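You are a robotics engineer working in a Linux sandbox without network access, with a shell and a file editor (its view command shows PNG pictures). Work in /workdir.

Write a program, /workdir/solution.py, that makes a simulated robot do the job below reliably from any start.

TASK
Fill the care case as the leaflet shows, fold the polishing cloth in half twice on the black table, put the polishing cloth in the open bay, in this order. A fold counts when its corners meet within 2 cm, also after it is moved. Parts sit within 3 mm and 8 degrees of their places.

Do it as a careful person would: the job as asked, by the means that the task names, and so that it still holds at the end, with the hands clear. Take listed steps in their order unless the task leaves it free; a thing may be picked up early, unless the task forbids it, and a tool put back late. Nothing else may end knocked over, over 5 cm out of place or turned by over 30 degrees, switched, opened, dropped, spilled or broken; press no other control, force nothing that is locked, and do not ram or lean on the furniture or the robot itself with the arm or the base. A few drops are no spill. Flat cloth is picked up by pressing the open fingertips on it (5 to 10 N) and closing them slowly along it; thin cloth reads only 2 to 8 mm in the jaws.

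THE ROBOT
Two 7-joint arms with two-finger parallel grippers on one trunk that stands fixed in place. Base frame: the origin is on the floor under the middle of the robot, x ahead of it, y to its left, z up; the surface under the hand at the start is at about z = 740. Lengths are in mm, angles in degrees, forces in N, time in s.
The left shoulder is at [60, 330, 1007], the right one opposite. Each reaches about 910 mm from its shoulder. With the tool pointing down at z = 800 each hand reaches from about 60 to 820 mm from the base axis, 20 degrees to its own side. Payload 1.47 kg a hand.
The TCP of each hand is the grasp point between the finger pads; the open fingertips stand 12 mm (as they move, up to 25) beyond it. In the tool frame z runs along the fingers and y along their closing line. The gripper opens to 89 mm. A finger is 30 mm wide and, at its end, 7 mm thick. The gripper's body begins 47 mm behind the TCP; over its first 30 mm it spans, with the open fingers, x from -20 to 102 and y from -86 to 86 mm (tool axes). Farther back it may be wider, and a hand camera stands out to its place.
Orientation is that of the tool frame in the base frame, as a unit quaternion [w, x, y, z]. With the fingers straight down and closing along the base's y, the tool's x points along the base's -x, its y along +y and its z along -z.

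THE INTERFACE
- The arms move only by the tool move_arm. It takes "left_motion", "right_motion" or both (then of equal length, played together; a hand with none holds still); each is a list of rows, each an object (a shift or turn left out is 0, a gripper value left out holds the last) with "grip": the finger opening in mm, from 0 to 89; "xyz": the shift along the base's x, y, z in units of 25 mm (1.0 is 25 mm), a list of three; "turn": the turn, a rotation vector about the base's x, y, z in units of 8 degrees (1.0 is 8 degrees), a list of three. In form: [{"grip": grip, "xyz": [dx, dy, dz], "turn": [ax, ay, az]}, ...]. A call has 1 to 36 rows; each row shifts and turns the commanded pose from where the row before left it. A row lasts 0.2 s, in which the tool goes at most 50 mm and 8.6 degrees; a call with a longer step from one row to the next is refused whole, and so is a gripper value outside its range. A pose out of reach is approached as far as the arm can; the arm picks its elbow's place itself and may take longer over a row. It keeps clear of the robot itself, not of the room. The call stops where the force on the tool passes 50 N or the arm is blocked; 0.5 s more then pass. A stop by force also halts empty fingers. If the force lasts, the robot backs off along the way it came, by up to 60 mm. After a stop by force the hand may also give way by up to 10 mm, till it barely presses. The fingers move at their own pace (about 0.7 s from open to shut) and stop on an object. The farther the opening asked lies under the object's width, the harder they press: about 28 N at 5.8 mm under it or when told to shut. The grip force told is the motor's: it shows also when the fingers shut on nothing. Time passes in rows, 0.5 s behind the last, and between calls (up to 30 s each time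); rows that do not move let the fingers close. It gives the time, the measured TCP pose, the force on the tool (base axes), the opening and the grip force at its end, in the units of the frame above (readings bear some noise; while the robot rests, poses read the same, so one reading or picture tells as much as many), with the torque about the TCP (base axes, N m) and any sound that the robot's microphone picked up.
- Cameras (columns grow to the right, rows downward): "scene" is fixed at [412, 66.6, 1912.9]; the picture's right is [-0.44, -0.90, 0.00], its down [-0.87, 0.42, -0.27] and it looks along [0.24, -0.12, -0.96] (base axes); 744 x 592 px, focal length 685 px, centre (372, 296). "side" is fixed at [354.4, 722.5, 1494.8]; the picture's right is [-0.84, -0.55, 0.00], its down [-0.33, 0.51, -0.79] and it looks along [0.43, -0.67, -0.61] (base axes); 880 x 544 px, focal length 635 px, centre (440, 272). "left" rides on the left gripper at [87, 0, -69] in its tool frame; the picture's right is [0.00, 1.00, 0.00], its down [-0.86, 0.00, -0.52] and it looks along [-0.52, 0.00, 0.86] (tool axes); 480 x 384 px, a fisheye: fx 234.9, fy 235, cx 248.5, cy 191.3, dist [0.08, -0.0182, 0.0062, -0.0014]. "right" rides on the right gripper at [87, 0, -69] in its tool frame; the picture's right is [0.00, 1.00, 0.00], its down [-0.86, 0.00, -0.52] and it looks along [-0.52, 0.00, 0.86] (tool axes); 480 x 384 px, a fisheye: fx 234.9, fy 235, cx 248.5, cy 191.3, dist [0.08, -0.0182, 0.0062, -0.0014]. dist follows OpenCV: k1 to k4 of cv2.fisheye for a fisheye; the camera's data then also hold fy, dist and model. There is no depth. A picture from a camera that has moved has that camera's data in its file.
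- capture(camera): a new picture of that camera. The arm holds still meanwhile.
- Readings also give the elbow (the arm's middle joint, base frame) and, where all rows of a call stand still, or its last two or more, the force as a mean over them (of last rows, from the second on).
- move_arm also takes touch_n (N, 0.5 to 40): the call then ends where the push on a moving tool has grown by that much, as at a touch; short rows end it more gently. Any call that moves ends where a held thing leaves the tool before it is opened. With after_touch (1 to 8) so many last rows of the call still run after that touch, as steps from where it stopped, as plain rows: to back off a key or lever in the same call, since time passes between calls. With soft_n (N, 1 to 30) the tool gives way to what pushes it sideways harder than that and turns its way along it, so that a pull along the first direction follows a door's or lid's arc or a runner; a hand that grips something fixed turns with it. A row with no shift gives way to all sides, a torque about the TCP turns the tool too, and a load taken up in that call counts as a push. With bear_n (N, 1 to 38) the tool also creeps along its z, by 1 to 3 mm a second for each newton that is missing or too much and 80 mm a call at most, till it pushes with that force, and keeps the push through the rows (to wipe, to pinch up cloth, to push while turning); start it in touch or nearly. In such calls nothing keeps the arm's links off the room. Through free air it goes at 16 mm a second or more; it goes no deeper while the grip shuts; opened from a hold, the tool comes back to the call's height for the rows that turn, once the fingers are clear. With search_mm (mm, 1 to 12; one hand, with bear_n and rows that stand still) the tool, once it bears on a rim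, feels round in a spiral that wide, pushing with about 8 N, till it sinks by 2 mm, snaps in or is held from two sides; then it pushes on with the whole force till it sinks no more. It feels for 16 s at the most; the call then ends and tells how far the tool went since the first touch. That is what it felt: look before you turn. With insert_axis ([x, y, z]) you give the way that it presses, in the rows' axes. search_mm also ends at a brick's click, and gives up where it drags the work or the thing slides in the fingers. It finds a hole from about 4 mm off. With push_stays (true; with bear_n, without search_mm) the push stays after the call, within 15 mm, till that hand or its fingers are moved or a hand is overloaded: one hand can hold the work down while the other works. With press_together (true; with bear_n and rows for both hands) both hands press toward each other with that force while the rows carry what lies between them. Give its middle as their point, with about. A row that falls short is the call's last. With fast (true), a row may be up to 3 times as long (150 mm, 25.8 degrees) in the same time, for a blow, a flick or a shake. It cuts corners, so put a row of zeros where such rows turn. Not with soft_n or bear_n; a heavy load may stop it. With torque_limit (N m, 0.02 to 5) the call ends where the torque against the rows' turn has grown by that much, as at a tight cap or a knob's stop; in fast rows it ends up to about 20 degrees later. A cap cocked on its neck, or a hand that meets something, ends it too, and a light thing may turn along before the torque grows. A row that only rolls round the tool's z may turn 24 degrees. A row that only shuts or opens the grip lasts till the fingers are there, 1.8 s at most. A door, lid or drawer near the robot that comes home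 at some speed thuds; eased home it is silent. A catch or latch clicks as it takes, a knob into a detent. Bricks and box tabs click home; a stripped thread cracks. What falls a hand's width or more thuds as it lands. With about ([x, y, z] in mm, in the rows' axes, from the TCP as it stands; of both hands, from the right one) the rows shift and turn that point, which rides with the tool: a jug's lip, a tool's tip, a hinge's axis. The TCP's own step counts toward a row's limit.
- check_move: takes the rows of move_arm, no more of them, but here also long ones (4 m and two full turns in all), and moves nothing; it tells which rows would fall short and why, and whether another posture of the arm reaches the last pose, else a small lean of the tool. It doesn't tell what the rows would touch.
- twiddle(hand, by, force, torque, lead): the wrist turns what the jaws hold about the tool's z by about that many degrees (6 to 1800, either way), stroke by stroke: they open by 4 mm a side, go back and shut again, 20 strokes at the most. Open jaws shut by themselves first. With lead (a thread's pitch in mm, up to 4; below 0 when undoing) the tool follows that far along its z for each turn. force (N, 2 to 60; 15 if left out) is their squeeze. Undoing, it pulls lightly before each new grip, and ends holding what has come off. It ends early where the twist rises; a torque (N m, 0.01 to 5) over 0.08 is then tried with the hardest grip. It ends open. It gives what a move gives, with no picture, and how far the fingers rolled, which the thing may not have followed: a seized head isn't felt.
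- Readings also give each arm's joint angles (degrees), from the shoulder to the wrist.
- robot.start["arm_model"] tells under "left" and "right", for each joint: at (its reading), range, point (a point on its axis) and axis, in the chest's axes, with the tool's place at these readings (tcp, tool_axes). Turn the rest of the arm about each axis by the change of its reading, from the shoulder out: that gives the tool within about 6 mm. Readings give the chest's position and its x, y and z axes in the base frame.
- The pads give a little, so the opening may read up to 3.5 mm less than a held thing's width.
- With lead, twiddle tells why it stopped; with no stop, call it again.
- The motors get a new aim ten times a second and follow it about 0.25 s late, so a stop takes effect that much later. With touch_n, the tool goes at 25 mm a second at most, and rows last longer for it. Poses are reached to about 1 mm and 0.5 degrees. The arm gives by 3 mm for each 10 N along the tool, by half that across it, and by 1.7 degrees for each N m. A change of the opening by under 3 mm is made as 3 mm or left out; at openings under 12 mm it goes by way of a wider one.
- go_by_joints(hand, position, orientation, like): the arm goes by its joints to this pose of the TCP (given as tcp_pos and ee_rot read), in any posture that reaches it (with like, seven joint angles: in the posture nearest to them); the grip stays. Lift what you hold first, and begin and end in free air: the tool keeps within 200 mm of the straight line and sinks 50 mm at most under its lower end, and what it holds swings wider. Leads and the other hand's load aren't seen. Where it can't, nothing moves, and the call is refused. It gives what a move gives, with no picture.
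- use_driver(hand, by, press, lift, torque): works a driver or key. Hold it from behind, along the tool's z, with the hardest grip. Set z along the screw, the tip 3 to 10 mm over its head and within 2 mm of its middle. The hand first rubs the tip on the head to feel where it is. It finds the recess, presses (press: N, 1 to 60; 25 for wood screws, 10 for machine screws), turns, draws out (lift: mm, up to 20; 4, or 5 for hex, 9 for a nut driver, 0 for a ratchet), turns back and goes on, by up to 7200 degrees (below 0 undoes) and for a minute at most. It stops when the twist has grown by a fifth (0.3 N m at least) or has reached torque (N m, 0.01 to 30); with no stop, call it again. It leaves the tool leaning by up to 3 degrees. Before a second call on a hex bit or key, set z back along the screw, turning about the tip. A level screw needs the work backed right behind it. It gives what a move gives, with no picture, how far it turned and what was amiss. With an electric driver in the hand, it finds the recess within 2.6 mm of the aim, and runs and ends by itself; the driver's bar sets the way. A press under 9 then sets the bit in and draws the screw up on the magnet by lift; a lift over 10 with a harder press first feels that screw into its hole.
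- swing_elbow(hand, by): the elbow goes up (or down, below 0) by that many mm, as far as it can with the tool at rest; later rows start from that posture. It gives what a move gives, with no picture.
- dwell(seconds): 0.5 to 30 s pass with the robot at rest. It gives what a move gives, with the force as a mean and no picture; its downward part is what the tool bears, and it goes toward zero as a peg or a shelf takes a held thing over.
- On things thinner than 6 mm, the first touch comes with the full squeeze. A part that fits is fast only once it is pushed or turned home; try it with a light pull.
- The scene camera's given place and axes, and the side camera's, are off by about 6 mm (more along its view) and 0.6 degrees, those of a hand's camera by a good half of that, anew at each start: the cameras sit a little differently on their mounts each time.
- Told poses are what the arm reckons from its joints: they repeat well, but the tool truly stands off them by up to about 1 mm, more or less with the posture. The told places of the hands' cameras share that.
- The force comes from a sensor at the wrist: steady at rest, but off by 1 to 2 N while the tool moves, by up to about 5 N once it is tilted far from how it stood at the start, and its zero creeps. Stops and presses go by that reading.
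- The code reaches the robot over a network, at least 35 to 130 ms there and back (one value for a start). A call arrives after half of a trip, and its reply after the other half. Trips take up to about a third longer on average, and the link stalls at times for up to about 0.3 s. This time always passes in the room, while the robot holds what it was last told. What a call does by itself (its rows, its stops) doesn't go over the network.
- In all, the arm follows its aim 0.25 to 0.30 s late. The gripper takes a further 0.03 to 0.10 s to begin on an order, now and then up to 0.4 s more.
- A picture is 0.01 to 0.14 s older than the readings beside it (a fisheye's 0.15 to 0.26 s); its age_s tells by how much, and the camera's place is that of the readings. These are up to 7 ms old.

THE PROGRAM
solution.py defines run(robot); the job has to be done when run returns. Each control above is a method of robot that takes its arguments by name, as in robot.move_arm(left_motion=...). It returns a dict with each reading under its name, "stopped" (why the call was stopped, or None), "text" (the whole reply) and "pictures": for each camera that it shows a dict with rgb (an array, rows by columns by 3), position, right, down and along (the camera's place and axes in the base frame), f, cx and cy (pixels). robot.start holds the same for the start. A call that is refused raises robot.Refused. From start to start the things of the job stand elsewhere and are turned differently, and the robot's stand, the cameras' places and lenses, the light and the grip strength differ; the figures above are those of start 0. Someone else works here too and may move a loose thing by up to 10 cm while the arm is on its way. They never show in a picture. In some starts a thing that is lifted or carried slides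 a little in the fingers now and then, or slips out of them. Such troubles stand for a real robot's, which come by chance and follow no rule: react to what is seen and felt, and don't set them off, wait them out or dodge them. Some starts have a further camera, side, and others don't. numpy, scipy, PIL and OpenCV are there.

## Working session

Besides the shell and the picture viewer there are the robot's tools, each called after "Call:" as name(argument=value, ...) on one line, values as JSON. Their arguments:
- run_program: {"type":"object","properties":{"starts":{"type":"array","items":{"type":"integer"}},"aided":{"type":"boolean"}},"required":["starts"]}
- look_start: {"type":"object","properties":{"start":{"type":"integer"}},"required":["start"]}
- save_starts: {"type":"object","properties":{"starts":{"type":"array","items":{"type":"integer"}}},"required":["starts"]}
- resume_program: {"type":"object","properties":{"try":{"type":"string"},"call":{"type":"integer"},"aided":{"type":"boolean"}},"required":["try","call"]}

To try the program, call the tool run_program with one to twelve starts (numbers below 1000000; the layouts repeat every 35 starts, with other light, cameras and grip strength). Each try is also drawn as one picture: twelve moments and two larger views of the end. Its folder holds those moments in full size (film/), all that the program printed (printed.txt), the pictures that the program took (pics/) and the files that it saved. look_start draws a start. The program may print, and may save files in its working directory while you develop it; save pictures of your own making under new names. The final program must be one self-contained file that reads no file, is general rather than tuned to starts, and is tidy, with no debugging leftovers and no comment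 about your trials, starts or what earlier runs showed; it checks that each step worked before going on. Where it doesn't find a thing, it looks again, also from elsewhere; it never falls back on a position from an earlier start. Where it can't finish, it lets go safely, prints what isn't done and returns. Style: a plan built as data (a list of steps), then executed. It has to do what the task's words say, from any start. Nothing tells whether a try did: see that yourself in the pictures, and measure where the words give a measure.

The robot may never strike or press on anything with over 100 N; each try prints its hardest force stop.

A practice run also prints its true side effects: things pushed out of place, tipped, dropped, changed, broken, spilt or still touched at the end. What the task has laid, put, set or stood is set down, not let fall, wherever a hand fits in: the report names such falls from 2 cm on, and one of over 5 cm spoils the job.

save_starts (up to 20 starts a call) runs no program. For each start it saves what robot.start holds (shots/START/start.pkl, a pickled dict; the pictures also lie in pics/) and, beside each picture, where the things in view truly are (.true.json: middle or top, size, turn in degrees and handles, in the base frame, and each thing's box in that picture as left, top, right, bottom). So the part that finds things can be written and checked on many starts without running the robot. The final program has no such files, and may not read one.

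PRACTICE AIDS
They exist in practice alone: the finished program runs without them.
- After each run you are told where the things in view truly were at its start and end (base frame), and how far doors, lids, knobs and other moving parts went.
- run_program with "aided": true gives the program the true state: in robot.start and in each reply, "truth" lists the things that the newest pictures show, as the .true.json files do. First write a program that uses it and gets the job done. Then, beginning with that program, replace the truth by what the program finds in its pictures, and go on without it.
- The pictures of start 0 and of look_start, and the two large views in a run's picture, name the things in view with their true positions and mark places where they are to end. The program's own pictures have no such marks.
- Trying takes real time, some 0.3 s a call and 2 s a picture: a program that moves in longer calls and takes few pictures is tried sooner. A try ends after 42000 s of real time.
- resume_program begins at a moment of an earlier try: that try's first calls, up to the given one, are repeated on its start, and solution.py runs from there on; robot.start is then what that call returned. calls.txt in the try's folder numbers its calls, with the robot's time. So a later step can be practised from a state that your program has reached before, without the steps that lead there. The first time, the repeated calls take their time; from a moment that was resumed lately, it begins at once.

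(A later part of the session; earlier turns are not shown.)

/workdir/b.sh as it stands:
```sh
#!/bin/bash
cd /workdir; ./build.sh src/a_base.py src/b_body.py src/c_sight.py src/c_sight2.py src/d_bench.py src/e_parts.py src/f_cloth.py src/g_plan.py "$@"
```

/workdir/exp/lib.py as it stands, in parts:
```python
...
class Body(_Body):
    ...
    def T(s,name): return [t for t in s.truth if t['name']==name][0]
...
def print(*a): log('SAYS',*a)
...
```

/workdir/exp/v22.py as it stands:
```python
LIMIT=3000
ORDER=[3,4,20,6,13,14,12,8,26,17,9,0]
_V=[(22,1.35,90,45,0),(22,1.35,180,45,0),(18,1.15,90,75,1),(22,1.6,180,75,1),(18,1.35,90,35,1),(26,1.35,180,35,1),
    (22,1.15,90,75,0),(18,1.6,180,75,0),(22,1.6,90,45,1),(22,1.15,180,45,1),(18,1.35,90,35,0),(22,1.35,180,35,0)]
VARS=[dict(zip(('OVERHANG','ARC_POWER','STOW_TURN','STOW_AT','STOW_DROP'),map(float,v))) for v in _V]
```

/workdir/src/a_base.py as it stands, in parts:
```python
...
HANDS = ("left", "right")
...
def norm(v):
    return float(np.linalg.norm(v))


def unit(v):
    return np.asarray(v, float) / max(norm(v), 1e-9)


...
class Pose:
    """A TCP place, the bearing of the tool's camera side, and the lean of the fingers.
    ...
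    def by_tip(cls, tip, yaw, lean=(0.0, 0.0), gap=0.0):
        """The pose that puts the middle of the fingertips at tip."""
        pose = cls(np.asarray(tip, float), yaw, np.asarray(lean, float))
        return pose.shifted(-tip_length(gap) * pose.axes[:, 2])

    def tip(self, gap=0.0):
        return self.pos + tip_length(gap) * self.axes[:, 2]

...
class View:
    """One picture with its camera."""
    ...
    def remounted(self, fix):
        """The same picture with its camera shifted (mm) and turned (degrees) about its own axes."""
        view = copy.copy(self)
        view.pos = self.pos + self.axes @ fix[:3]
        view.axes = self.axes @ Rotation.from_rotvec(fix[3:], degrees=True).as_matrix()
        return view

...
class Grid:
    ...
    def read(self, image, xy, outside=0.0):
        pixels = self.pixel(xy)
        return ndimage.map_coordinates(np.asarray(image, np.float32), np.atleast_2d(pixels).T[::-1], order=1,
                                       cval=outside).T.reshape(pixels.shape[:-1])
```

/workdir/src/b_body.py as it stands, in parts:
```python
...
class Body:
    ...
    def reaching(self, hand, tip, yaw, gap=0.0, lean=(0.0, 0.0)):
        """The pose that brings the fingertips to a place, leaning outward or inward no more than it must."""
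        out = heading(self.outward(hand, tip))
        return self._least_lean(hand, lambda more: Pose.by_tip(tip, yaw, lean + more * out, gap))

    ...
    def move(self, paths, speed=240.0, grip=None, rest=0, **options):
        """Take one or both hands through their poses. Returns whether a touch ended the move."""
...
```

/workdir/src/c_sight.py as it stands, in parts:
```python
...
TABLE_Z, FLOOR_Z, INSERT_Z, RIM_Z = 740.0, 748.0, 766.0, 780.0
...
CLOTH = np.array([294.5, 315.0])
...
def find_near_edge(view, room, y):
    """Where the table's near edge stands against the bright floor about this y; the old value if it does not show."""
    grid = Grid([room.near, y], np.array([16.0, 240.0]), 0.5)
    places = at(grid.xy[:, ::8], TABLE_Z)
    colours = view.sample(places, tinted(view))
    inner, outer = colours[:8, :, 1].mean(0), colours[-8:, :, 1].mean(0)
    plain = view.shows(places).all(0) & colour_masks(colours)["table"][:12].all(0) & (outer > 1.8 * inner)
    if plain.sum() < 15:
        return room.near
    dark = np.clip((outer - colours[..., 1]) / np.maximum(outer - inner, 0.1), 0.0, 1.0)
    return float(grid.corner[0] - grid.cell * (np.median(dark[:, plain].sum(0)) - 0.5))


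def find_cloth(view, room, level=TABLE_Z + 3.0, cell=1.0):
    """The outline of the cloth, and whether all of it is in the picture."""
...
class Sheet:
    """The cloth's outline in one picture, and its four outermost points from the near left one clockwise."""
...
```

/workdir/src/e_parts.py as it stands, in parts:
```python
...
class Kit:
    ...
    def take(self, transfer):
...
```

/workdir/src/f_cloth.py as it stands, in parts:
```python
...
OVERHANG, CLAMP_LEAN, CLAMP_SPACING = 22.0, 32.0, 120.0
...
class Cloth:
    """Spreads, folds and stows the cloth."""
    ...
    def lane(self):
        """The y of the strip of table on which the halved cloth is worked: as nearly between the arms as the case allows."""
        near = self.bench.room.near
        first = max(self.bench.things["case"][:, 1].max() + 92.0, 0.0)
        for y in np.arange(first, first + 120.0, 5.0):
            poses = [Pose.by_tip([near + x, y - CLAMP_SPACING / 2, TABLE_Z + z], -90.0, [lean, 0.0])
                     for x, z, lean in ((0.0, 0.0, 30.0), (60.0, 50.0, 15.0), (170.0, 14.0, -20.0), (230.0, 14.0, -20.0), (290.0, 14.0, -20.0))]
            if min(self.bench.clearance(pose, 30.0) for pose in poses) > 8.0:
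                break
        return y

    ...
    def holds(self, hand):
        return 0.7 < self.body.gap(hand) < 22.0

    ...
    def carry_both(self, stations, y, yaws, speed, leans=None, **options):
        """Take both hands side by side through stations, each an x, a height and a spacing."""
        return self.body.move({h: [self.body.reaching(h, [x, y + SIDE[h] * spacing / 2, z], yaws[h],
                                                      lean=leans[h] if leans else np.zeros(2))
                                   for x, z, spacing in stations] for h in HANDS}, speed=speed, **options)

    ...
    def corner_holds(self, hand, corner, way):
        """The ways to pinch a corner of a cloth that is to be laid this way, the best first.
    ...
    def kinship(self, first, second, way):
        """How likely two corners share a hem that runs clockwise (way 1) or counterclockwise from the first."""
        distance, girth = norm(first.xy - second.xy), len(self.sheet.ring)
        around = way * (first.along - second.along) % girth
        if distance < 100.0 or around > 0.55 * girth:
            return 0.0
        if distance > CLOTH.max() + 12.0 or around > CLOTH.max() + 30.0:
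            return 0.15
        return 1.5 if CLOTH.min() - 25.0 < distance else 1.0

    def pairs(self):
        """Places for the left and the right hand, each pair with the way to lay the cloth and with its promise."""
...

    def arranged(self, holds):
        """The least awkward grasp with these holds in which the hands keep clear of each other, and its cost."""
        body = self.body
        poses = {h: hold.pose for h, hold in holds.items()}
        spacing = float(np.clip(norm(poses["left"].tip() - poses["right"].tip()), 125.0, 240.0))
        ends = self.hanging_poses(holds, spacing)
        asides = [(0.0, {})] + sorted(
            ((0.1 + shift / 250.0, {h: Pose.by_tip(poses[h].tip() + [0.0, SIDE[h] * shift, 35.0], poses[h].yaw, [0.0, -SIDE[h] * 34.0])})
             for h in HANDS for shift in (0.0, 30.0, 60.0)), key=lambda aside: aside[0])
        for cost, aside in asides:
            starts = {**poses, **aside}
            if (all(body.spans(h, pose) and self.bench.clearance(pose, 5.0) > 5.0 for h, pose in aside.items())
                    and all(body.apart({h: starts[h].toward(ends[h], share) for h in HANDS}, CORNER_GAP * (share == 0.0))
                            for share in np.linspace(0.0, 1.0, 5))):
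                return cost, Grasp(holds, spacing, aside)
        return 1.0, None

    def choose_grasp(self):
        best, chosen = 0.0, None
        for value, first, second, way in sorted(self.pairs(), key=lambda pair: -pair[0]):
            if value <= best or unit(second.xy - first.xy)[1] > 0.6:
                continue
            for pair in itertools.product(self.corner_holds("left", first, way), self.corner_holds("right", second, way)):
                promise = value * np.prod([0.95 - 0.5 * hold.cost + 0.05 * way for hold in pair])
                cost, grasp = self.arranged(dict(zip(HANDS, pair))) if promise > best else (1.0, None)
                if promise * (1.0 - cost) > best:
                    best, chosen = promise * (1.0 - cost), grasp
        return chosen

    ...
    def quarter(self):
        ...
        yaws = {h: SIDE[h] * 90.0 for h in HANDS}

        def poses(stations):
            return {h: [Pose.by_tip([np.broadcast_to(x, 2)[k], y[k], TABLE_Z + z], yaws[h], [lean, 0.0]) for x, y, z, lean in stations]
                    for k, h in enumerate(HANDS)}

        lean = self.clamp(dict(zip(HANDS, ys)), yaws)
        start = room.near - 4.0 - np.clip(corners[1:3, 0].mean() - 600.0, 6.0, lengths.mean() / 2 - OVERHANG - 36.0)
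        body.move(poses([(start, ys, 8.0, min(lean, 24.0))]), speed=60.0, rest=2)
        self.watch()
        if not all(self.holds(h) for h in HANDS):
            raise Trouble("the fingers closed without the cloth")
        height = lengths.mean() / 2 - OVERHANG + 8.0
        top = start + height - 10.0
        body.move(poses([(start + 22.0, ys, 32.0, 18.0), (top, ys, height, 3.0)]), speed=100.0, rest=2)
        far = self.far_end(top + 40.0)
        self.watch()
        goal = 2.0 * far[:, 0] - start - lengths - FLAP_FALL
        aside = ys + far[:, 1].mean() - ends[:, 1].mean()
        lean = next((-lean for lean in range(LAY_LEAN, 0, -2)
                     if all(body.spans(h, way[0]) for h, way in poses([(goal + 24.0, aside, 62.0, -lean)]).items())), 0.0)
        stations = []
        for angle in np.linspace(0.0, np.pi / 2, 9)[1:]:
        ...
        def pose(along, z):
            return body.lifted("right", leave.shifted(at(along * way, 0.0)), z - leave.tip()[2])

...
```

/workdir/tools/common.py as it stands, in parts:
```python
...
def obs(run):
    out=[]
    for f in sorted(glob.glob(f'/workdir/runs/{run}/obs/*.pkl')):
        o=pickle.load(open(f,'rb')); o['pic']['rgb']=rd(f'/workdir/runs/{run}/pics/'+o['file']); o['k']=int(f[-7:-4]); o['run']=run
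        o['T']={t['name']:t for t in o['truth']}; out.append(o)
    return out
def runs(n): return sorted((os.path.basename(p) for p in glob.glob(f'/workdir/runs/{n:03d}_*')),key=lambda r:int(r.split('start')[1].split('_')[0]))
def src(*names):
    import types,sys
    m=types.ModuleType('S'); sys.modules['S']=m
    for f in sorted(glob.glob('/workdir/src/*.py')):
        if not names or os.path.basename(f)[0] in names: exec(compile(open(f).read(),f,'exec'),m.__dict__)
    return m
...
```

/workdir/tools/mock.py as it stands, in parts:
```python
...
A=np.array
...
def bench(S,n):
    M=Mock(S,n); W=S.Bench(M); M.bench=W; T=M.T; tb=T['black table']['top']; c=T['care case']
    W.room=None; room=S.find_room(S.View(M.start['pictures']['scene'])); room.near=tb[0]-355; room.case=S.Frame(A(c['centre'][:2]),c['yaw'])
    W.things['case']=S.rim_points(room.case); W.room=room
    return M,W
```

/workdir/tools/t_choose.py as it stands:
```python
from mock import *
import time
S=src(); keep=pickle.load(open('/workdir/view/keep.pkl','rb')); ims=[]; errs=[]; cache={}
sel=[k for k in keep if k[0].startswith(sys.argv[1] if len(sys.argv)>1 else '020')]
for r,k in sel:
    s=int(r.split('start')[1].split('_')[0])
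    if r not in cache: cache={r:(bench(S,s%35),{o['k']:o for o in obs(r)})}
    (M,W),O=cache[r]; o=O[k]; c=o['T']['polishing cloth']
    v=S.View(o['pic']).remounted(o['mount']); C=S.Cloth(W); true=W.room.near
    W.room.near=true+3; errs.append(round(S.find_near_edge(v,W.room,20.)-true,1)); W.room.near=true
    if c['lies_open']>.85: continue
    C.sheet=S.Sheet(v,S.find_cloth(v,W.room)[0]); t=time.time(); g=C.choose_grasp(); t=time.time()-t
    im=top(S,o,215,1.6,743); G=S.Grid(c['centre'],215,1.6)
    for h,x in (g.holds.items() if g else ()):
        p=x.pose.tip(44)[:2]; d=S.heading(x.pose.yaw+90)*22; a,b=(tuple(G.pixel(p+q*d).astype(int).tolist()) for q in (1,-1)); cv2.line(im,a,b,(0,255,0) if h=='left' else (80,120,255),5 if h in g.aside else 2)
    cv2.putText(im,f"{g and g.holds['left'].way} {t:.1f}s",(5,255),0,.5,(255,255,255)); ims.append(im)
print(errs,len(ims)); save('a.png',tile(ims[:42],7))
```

View /workdir/view/a.png

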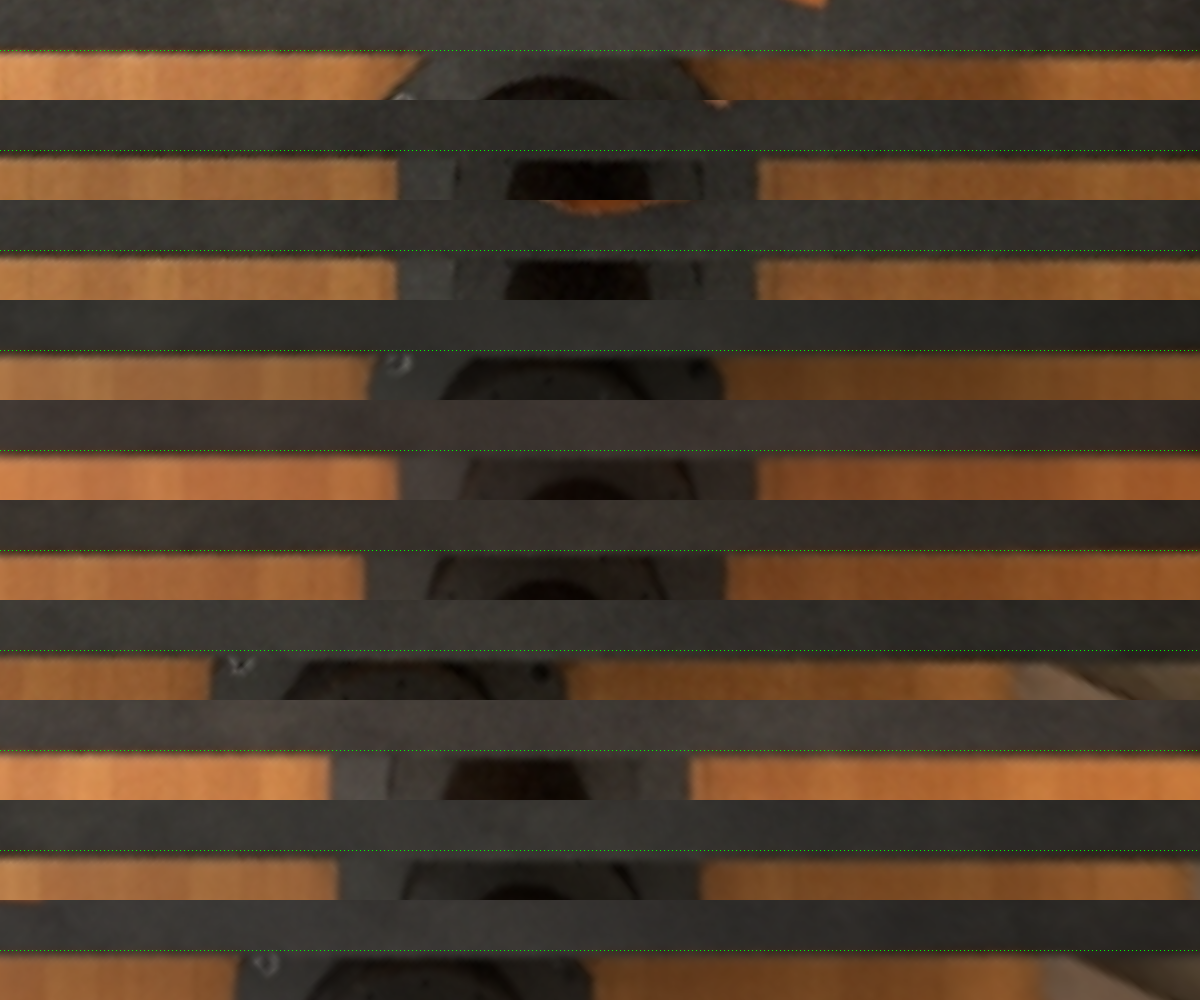

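```bash
cd /workdir; python - <<'E'
p='src/c_sight.py'; s=open(p).read()
s=s.replace("colours[:8, :, 1].mean(0), colours[-8:, :, 1].mean(0)","colours[:8, :, 0].mean(0), colours[-8:, :, 0].mean(0)").replace("(outer - colours[..., 1])","(outer - colours[..., 0])")
open(p,'w').write(s)
E
cd tools; cat > t_first.py <<'E'
from mock import *
import itertools
S=src(); done=set()
for r in runs(20)+runs(15):
    s=int(r.split('start')[1].split('_')[0])%35
    O=[o for o in obs(r) if o['tag']=='survey' and o['cam']=='right']
    if s in done or not O: continue
    done.add(s); o=O[0]; M,W=bench(S,s); c=o['T']['polishing cloth']; T=A(c['own_corners'])[:,:2]
    v=S.View(o['pic']).remounted(o['mount']); C=S.Cloth(W); C.sheet=S.Sheet(v,S.find_cloth(v,W.room)[0])
    wh=lambda xy:f"c{np.linalg.norm(T-xy[:2],axis=1).argmin()}/{np.linalg.norm(T-xy[:2],axis=1).min():.0f}"
    g=C.choose_grasp(); print(s,W.room.near,T[2].round(),T[3].round(),g and [wh(h.pose.tip())+f' c{h.cost} {h.way}' for h in g.holds.values()],g and list(g.aside))
    if len(sys.argv)>1 and str(s) in sys.argv[1:]:
      for val,a,b,way in sorted(C.pairs(),key=lambda p:-p[0])[:4]:
        L,Rr=list(C.corner_holds('left',a,way)),list(C.corner_holds('right',b,way))
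        print('   ',round(val,2),wh(a.xy),wh(b.xy),way,round(S.unit(b.xy-a.xy)[1],2),[(h.cost,round(h.pose.yaw),round(h.yaw),round(S.norm(h.pose.lean))) for h in L],[(h.cost,round(h.pose.yaw),round(h.yaw),round(S.norm(h.pose.lean))) for h in Rr],[round(C.arranged(dict(zip(S.HANDS,p)))[0],2) for p in itertools.product(L,Rr)])
E
python t_first.py 4 6 0 | sed 's/np.float64//g; s/, /,/g' | cut -c1-330
```

```text
0 445.0 [824.  16.] [610.  63.] ['c0/41 c0.0 -1','c1/24 c0.5 -1'] ['left']
    0.2 c3/3 c0/65 1 0.85 [(0.0,22,-90,0),(0.5,112,0,0),(0.6,67,-45,0)] [(0.0,6,-90,15),(0.0,186,90,15),(0.5,96,0,21)] [1.0,1.0,1.0,1.0,1.0,1.0,1.0,1.0,1.0]
    0.2 c0/65 c3/3 -1 -0.85 [(0.0,6,90,0),(0.5,-84,0,0),(0.6,-39,45,0)] [(0.0,22,90,0),(0.5,-68,0,3),(0.6,-113,-45,0),(0.6,67,135,0)] [1.0,0.22,0.1,0.34,1.0,0.22,0.22,0.34,1.0,0.1,0.1,0.34]
    0.19 c3/3 c0/20 1 1.0 [(0.0,22,-90,0),(0.5,112,0,0),(0.6,67,-45,0)] [] []
    0.19 c0/20 c3/3 -1 -1.0 [(0.0,91,90,0),(0.0,-89,-90,0),(0.5,1,0,0),(0.6,46,45,0),(0.6,-134,-135,0)] [(0.0,22,90,0),(0.5,-68,0,3),(0.6,-113,-45,0),(0.6,67,135,0)] [1.0,0.1,0.1,0.22,1.0,1.0,1.0,1.0,1.0,0.1,0.1,1.0,1.0,0.1,0.1,0.34,1.0,0.1,0.1,1.0]
4 295.0 [ 604. -102.] [392. -45.] ['c0/17 c0.0 1','c2/44 c0.0 1'] []
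    0.73 c2/3 c3/1 1 0.26 [(0.0,38,90,0),(0.0,-142,-90,0),(0.5,-52,0,0),(0.6,-97,-45,0)] [(0.0,-51,90,0),(0.6,-96,45,0)] [1.0,0.34,1.0,1.0,1.0,1.0,1.0,1.0]
    0.73 c3/1 c2/3 -1 -0.26 [(0.0,-51,-90,0),(0.5,39,0,0),(0.6,84,45,0),(0.6,-96,-135,0)] [(0.0,38,-90,0),(0.5,128,0,0),(0.6,83,-45,0)] [1.0,1.0,1.0,0.1,0.22,0.1,0.1,0.22,1.0,0.1,0.22,1.0]
    0.5 c2/3 c0/58 -1 0.96 [(0.0,-52,90,0),(0.5,-142,0,0),(0.6,-97,45,0)] [(0.0,76,-90,0),(0.5,166,0,0),(0.6,121,-45,0)] [1.0,1.0,1.0,1.0,1.0,1.0,1.0,1.0,1.0]
    0.5 c0/58 c2/3 1 -0.96 [(0.0,76,90,0),(0.0,-104,-90,0),(0.5,-14,0,0),(0.6,-59,-45,0)] [(0.0,-52,-90,0),(0.0,128,90,0),(0.5,38,0,0),(0.6,83,45,0)] [0.0,0.0,0.0,0.0,0.0,0.0,0.0,0.0,0.0,0.0,0.0,0.0,0.0,0.0,0.0,0.1]
5 295.0 [534.  -6.] [389.  94.] ['c1/23 c0.0 -1','c2/42 c0.5 -1'] ['right']
6 345.0 [ 657. -147.] [467. -79.] ['c0/23 c0.0 1','c2/41 c0.0 1'] []
    0.74 c2/1 c3/1 1 0.33 [(0.5,-41,0,9),(0.6,-86,-45,9)] [(0.0,-63,90,0),(0.6,-108,45,0)] [1.0,1.0,1.0,1.0]
    0.74 c3/1 c2/1 -1 -0.33 [(0.0,-63,-90,0),(0.5,27,0,0),(0.6,72,45,0),(0.6,-108,-135,0)] [(0.0,49,-90,0),(0.5,139,0,0),(0.6,94,-45,0)] [1.0,1.0,1.0,1.0,0.34,1.0,1.0,0.34,1.0,1.0,0.34,1.0]
    0.41 c2/1 c0/62 -1 0.93 [(0.0,-41,90,9),(0.6,-86,45,9)] [(0.0,78,-90,0),(0.5,168,0,0),(0.6,123,-45,0)] [1.0,1.0,1.0,1.0,1.0,1.0]
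    0.41 c0/62 c2/1 1 -0.93 [(0.0,78,90,0),(0.0,-102,-90,0),(0.5,-12,0,0),(0.6,-57,-45,0)] [(0.0,-41,-90,0),(0.0,139,90,0),(0.5,49,0,0),(0.6,94,45,0)] [0.0,0.0,0.0,0.0,0.0,1.0,0.0,0.0,0.0,0.0,0.0,0.0,0.0,0.0,0.0,0.1]
7 395.0 [703. -14.] [546.  -1.] ['c0/57 c0.0 -1','c3/45 c0.6 -1'] ['left']
8 395.0 [721.  57.] [527. 112.] ['c3/42 c0.0 -1','c2/43 c0.0 -1'] ['left']
12 345.0 [619. -78.] [497. -26.] ['c0/49 c0.0 -1','c3/47 c0.6 -1'] ['left']
13 345.0 [710.   2.] [507.  62.] ['c0/25 c0.0 1','c2/43 c0.0 1'] []
16 345.0 [651. -69.] [453.  19.] ['c0/29 c0.0 1','c2/40 c0.0 1'] []
17 395.0 [657.  45.] [505. 138.] ['c0/39 c0.0 1','c2/42 c0.0 1'] []
20 295.0 [ 593. -124.] [415. -30.] ['c0/27 c0.0 1','c2/42 c0.0 1'] []
```

```bash
cd /workdir; python - <<'E'
p='src/f_cloth.py'; s=open(p).read()
def rep(a,b):
    global s
    assert a in s,a
    s=s.replace(a,b,1)
rep('''        return 1.5 if CLOTH.min() - 25.0 < distance else 1.0
''','''        if np.take(self.sheet.bends, first.along - way * np.arange(around), mode="wrap").min() < -28.0:
            return 0.35
        return 1.5 if CLOTH.min() - 25.0 < distance and around < distance + 15.0 else 1.0
''')
rep("def arranged(self, holds):","def arranged(self, holds, slack):")
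rep('''poses["right"].tip()), 125.0, 240.0))''','''poses["right"].tip()) + 0.4 * slack, 125.0, 240.0))''')
rep('''                continue
            for pair in''','''                continue
            slack = way * (first.along - second.along) % len(self.sheet.ring) - norm(first.xy - second.xy)
            for pair in''')
rep("self.arranged(dict(zip(HANDS, pair))) if","self.arranged(dict(zip(HANDS, pair)), slack) if")
open(p,'w').write(s)
E
cd tools; python t_first.py | sed 's/np.float64//g; s/, /,/g' | cut -c1-330; python t_choose.py | sed 's/np.float64//g' | cut -c1-600
```

```text
0 445.0 [824.  16.] [610.  63.] ['c0/41 c0.0 -1','c1/24 c0.5 -1'] ['left']
4 295.0 [ 604. -102.] [392. -45.] ['c2/44 c0.0 1','c3/45 c0.6 1'] ['left']
5 295.0 [534.  -6.] [389.  94.] ['c1/23 c0.0 -1','c2/24 c0.0 -1'] ['left']
6 345.0 [ 657. -147.] [467. -79.] ['c3/41 c0.5 -1','c2/42 c0.0 -1'] ['left']
7 395.0 [703. -14.] [546.  -1.] ['c1/39 c0.0 -1','c1/71 c0.0 -1'] ['left']
8 395.0 [721.  57.] [527. 112.] ['c3/42 c0.0 -1','c2/43 c0.0 -1'] ['left']
12 345.0 [619. -78.] [497. -26.] ['c1/35 c0.0 -1','c2/19 c0.0 -1'] ['left']
13 345.0 [710.   2.] [507.  62.] ['c3/42 c0.0 -1','c2/45 c0.0 -1'] ['left']
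16 345.0 [651. -69.] [453.  19.] ['c3/44 c0.0 -1','c2/42 c0.0 -1'] ['left']
17 395.0 [657.  45.] [505. 138.] ['c0/39 c0.0 1','c2/42 c0.0 1'] []
20 295.0 [ 593. -124.] [415. -30.] ['c3/41 c0.5 -1','c2/42 c0.0 -1'] ['left']
[-2.2, -2.0, -2.1, -2.3, -2.6, -2.1, -3.7, -2.0, -4.2, -4.3, -4.2, -4.3, -4.4, -2.2, -1.5, -0.6, -1.7, -1.7, -1.7, -2.2, -1.6, -2.6, -3.5, -2.7, -3.1, -2.9, -3.5, -3.3, -3.2, -2.3, -2.7, -2.4, -2.7, -2.4, -2.5, -2.5, -2.6, -0.9, -2.7, -2.7, -2.5, -2.9, -2.6, -2.5, -3.0, -3.2, -3.3, -3.1, -2.7, -2.9, -3.4, -2.7, -4.4, -4.5, -4.7, -5.1, -5.0, -4.5, -4.7, -4.8, -4.7, -5.1, -2.1, -1.8, -1.9, -2.0, -2.1, -1.7, -2.0, -1.6, -4.5, -4.9, -5.2, -5.4, -5.1, -5.1, -5.3, -5.1, -4.9, -2.4, -3.0, -3.3, -3.1, -3.3, -3.4, -3.2] 71
```

```bash
cd /workdir; ./b.sh exp/lib.py exp/e12.py exp/v22.py; cd tools; (python dry.py 3 4 20 6 13 14 5 10 11 25 & python dry.py 12 8 26 17 9 0 27 29 18 21; wait) | cut -c1-420
```

```text
12 ['MIDDLE [525, 20] 345.0 345.0 0 [635, -380] 173', "CHOSE ['l:c0/23 c0.0+ l0', 'r:c2/41 c0.0+ l0']", "CHOSE ['l:c1/41 c0.0+ l0', 'r:c2/41 c0.0+ l0']"] {'close@clamp': 1, 'close@quarter': 1, 'close@unclamp': 1, 'close@park': 1}
3 ['MIDDLE [475, 221] 295.0 295.0 128 [521, -245] -2', "CHOSE ['l:c3/41 c0.0- l0', 'r:c2/41 c0.0- l0', 'left']", "CHOSE ['l:c1/41 c0.0+ l0', 'r:c2/40 c0.0+ l0']"] {'left roll@park': 175, 'right stretch@lay': 651, 'close@clamp': 1, 'left stretch@clamp': 188, 'left stretch@quarter': 195, 'close@quarter': 1, 'close@unclamp': 1, 'close@park': 1}
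4 ['MIDDLE [475, 20] 295.0 295.0 0 [602, -447] 54', "CHOSE ['l:c2/41 c0.0+ l0', 'r:c3/45 c0.6+ l0', 'left']", "CHOSE ['l:c1/41 c0.0+ l0', 'r:c2/40 c0.0+ l0']"] {'close@clamp': 1, 'close@quarter': 1, 'close@unclamp': 1, 'close@park': 1}
8 ['MIDDLE [575, 154] 395.0 395.0 21 [693, -331] 19', "CHOSE ['l:c3/41 c0.0- l0', 'r:c2/41 c0.0- l9', 'left']", "CHOSE ['l:c0/40 c0.0- l0', 'r:c3/41 c0.0- l0']"] {'right stretch@lay': 650, 'close@quarter': 1, 'close@unclamp': 1, 'close@park': 1}
20 ['MIDDLE [475, 75] 295.0 295.0 0 [643, -277] -173', "CHOSE ['l:c3/40 c0.5- l0', 'r:c2/40 c0.0- l0', 'left']", "CHOSE ['l:c1/40 c0.0+ l0', 'r:c2/40 c0.0+ l0']"] {'close@clamp': 1, 'close@quarter': 1, 'close@unclamp': 1, 'close@park': 1}
26 ['MIDDLE [575, 21] 395.0 395.0 0 [615, -357] -116', "CHOSE ['l:c3/41 c0.0- l0', 'r:c2/41 c0.0- l0', 'left']", "CHOSE ['l:c1/41 c0.0+ l0', 'r:c2/40 c0.0+ l0']"] {'left stretch@lay': 642, 'close@clamp': 1, 'close@quarter': 1, 'close@unclamp': 1, 'close@park': 1}
6 ['MIDDLE [525, 20] 345.0 345.0 0 [543, -383] -163', "CHOSE ['l:c3/40 c0.5- l0', 'r:c2/51 c0.0- l0', 'left']", "CHOSE ['l:c1/41 c0.0+ l0', 'r:c2/40 c0.0+ l0']"] {'right roll@park': 176, 'close@clamp': 1, 'close@quarter': 1, 'close@unclamp': 1, 'close@park': 1}
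17 ['MIDDLE [575, 174] 395.0 395.0 31 [587, -198] -159', "CHOSE ['l:c0/45 c0.0+ l0', 'r:c2/40 c0.0+ l0']", "CHOSE ['l:c0/40 c0.0- l0', 'r:c3/41 c0.0- l0']"] {'close@clamp': 1, 'close@quarter': 1, 'close@unclamp': 1, 'close@park': 1, 'right stretch@lay': 649, 'left stretch@quarter': 199}
13 ['MIDDLE [525, 66] 345.0 345.0 0 [591, -319] -139', "CHOSE ['l:c3/41 c0.5- l0', 'r:c2/41 c0.0- l0', 'left']", "CHOSE ['l:c1/41 c0.0+ l0', 'r:c2/40 c0.0+ l0']"] {'right stretch@lay': 644, 'close@quarter': 1, 'close@unclamp': 1, 'close@park': 1}
9 ['MIDDLE [625, 177] 445.0 445.0 34 [679, -289] 2', "CHOSE ['l:c3/41 c0.0- l0', 'r:c2/40 c0.0- l6', 'left']", "CHOSE ['l:c0/42 c0.0- l0', 'r:c3/41 c0.0- l0']"] {'close@hang': 1, 'right stretch@lay': 650, 'close@quarter': 1, 'right hits@quarter': 7, 'right hits@unclamp': 7, 'close@unclamp': 1, 'close@park': 1}
14 ['MIDDLE [525, 20] 345.0 345.0 0 [505, -386] -73', "CHOSE ['l:c3/40 c0.5- l0', 'r:c2/41 c0.0- l0', 'left']", "CHOSE ['l:c1/41 c0.0+ l0', 'r:c2/40 c0.0+ l0']"] {'close@quarter': 1, 'close@unclamp': 1, 'close@park': 1}
0 ['MIDDLE [625, 33] 445.0 445.0 0 [781, -339] 158', "CHOSE ['l:c0/69 c0.0+ l0', 'r:c2/85 c0.0+ l12']", "CHOSE ['l:c0/40 c0.0- l0', 'r:c3/41 c0.0- l0']"] {'close@quarter': 1, 'close@unclamp': 1, 'right stretch@lay': 641, 'close@clamp': 1}
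5 ['MIDDLE [475, 119] 295.0 295.0 0 [613, -266] 137', "CHOSE ['l:c0/14 c0.0+ l0', 'r:c2/41 c0.0+ l0']", "CHOSE ['l:c1/41 c0.0+ l0', 'r:c2/40 c0.0+ l0']"] {'close@quarter': 1, 'close@unclamp': 1, 'close@park': 1}
27 ['MIDDLE [575, 142] 395.0 395.0 65 [657, -334] -9', "CHOSE ['l:c3/40 c0.0- l0', 'r:c2/41 c0.0- l0', 'left']", "CHOSE ['l:c0/41 c0.0- l0', 'r:c3/41 c0.0- l0']"] {'right stretch@lay': 649, 'left stretch@quarter': 195, 'close@quarter': 1, 'close@unclamp': 1, 'close@park': 1}
10 ['MIDDLE [625, 180] 445.0 445.0 37 [736, -299] 40', "CHOSE ['l:c3/40 c0.0- l0', 'r:c2/40 c0.0- l12', 'left']", "CHOSE ['l:c0/41 c0.0- l0', 'r:c3/41 c0.0- l0']"] {'right stretch@lay': 648, 'close@quarter': 1, 'close@unclamp': 1, 'close@park': 1}
29 ['MIDDLE [435, 20] 195.0 195.0 0 [396, -371] -103', "CHOSE ['l:c1/23 c0.6- l0', 'r:c2/41 c0.0- l0', 'left']", "CHOSE ['l:c1/41 c0.0+ l0', 'r:c2/41 c0.0+ l0']"] {'left stretch@clamp': 200, 'close@clamp': 1, 'right stretch@clamp': 198, 'left stretch@quarter': 196, 'right stretch@quarter': 200, 'close@quarter': 1, 'close@unclamp': 1, 'close@park': 1}
11 ['MIDDLE [475, 20] 295.0 295.0 0 [592, -529] 49', "CHOSE ['l:c1/40 c0.0+ l0', 'r:c3/45 c0.6+ l0', 'left']", "CHOSE ['l:c1/41 c0.0+ l0', 'r:c2/40 c0.0+ l0']"] {'close@quarter': 1, 'close@unclamp': 1, 'close@park': 1}
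18 ['MIDDLE [525, 163] 345.0 345.0 75 [576, -291] -55', "CHOSE ['l:c0/26 c0.0+ l0', 'r:c2/41 c0.0+ l0']", "CHOSE ['l:c1/41 c0.0+ l0', 'r:c2/41 c0.0+ l0']"] {'left stretch@clamp': 197, 'left stretch@quarter': 188, 'close@quarter': 1, 'close@unclamp': 1, 'close@park': 1}
25 ['MIDDLE [575, 155] 395.0 395.0 12 [567, -216] -160', "CHOSE ['l:c0/32 c0.0+ l0', 'r:c2/41 c0.5+ l12']", "CHOSE ['l:c0/40 c0.0- l0', 'r:c3/41 c0.0- l0']"] {'close@quarter': 1, 'close@unclamp': 1, 'close@park': 1, 'right stretch@lay': 647}
21 ['MIDDLE [525, 20] 345.0 345.0 0 [717, -584] 53', "CHOSE ['l:c1/38 c0.0- l0', 'r:c2/40 c0.0- l0', 'left']", "CHOSE ['l:c1/41 c0.0+ l0', 'r:c2/41 c0.0+ l0']"] {'close@quarter': 1, 'close@unclamp': 1, 'close@park': 1}
```

```bash
cd /workdir; python - <<'E'
p='src/f_cloth.py'; s=open(p).read()
def rep(a,b):
    global s
    assert a in s,a
    s=s.replace(a,b,1)
rep('''        return self.body.move({h: [self.body.reaching(h, [x, y''','''        stations = stations[:1] + [station for a, b in itertools.pairwise(stations) for station in np.linspace(a, b, 4)[1:]]
        return self.body.move({h: [self.body.reaching(h, [x, y''')
rep("min(lean, 24.0)","min(lean, 20.0)")
rep("(start + 22.0, ys, 32.0, 18.0)","(start + 22.0, ys, 32.0, 14.0)")
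rep('''            poses = [Pose.by_tip([near + x, y - CLAMP_SPACING / 2, TABLE_Z + z], -90.0, [lean, 0.0])
                     for x, z, lean in ((0.0, 0.0, 30.0), (60.0, 50.0, 15.0), (170.0, 14.0, -20.0), (230.0, 14.0, -20.0), (290.0, 14.0, -20.0))]''','''            poses = [Pose.by_tip([x, y - CLAMP_SPACING / 2, TABLE_Z + 10.0], -90.0, [np.interp(x - near, [0.0, 140.0], [30.0, -20.0]), 0.0])
                     for x in np.arange(near, max(near + 200.0, 625.0), 15.0)]''')
open(p,'w').write(s)
E
./b.sh exp/lib.py exp/e12.py exp/v22.py; cd tools; (python dry.py 3 9 13 & python dry.py 8 17 0; wait) | sed 's/.*\] {/{/'
```

```text
{'right stretch@lay': 650, 'close@quarter': 1, 'close@unclamp': 1, 'close@park': 1}
{'left roll@park': 175, 'right stretch@lay': 651, 'left stretch@clamp': 200, 'close@clamp': 1, 'left stretch@quarter': 197, 'close@quarter': 1, 'close@unclamp': 1, 'close@park': 1}
{'close@clamp': 1, 'close@quarter': 1, 'close@unclamp': 1, 'close@park': 1, 'right stretch@lay': 650}
{'close@hang': 1, 'right stretch@lay': 656, 'close@clamp': 1, 'left stretch@quarter': 199, 'close@quarter': 1, 'close@unclamp': 1, 'close@park': 1}
{'close@quarter': 1, 'close@unclamp': 1, 'right stretch@lay': 641, 'close@clamp': 1}
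{'right stretch@lay': 644, 'close@clamp': 1, 'close@quarter': 1, 'close@unclamp': 1, 'close@park': 1}
```

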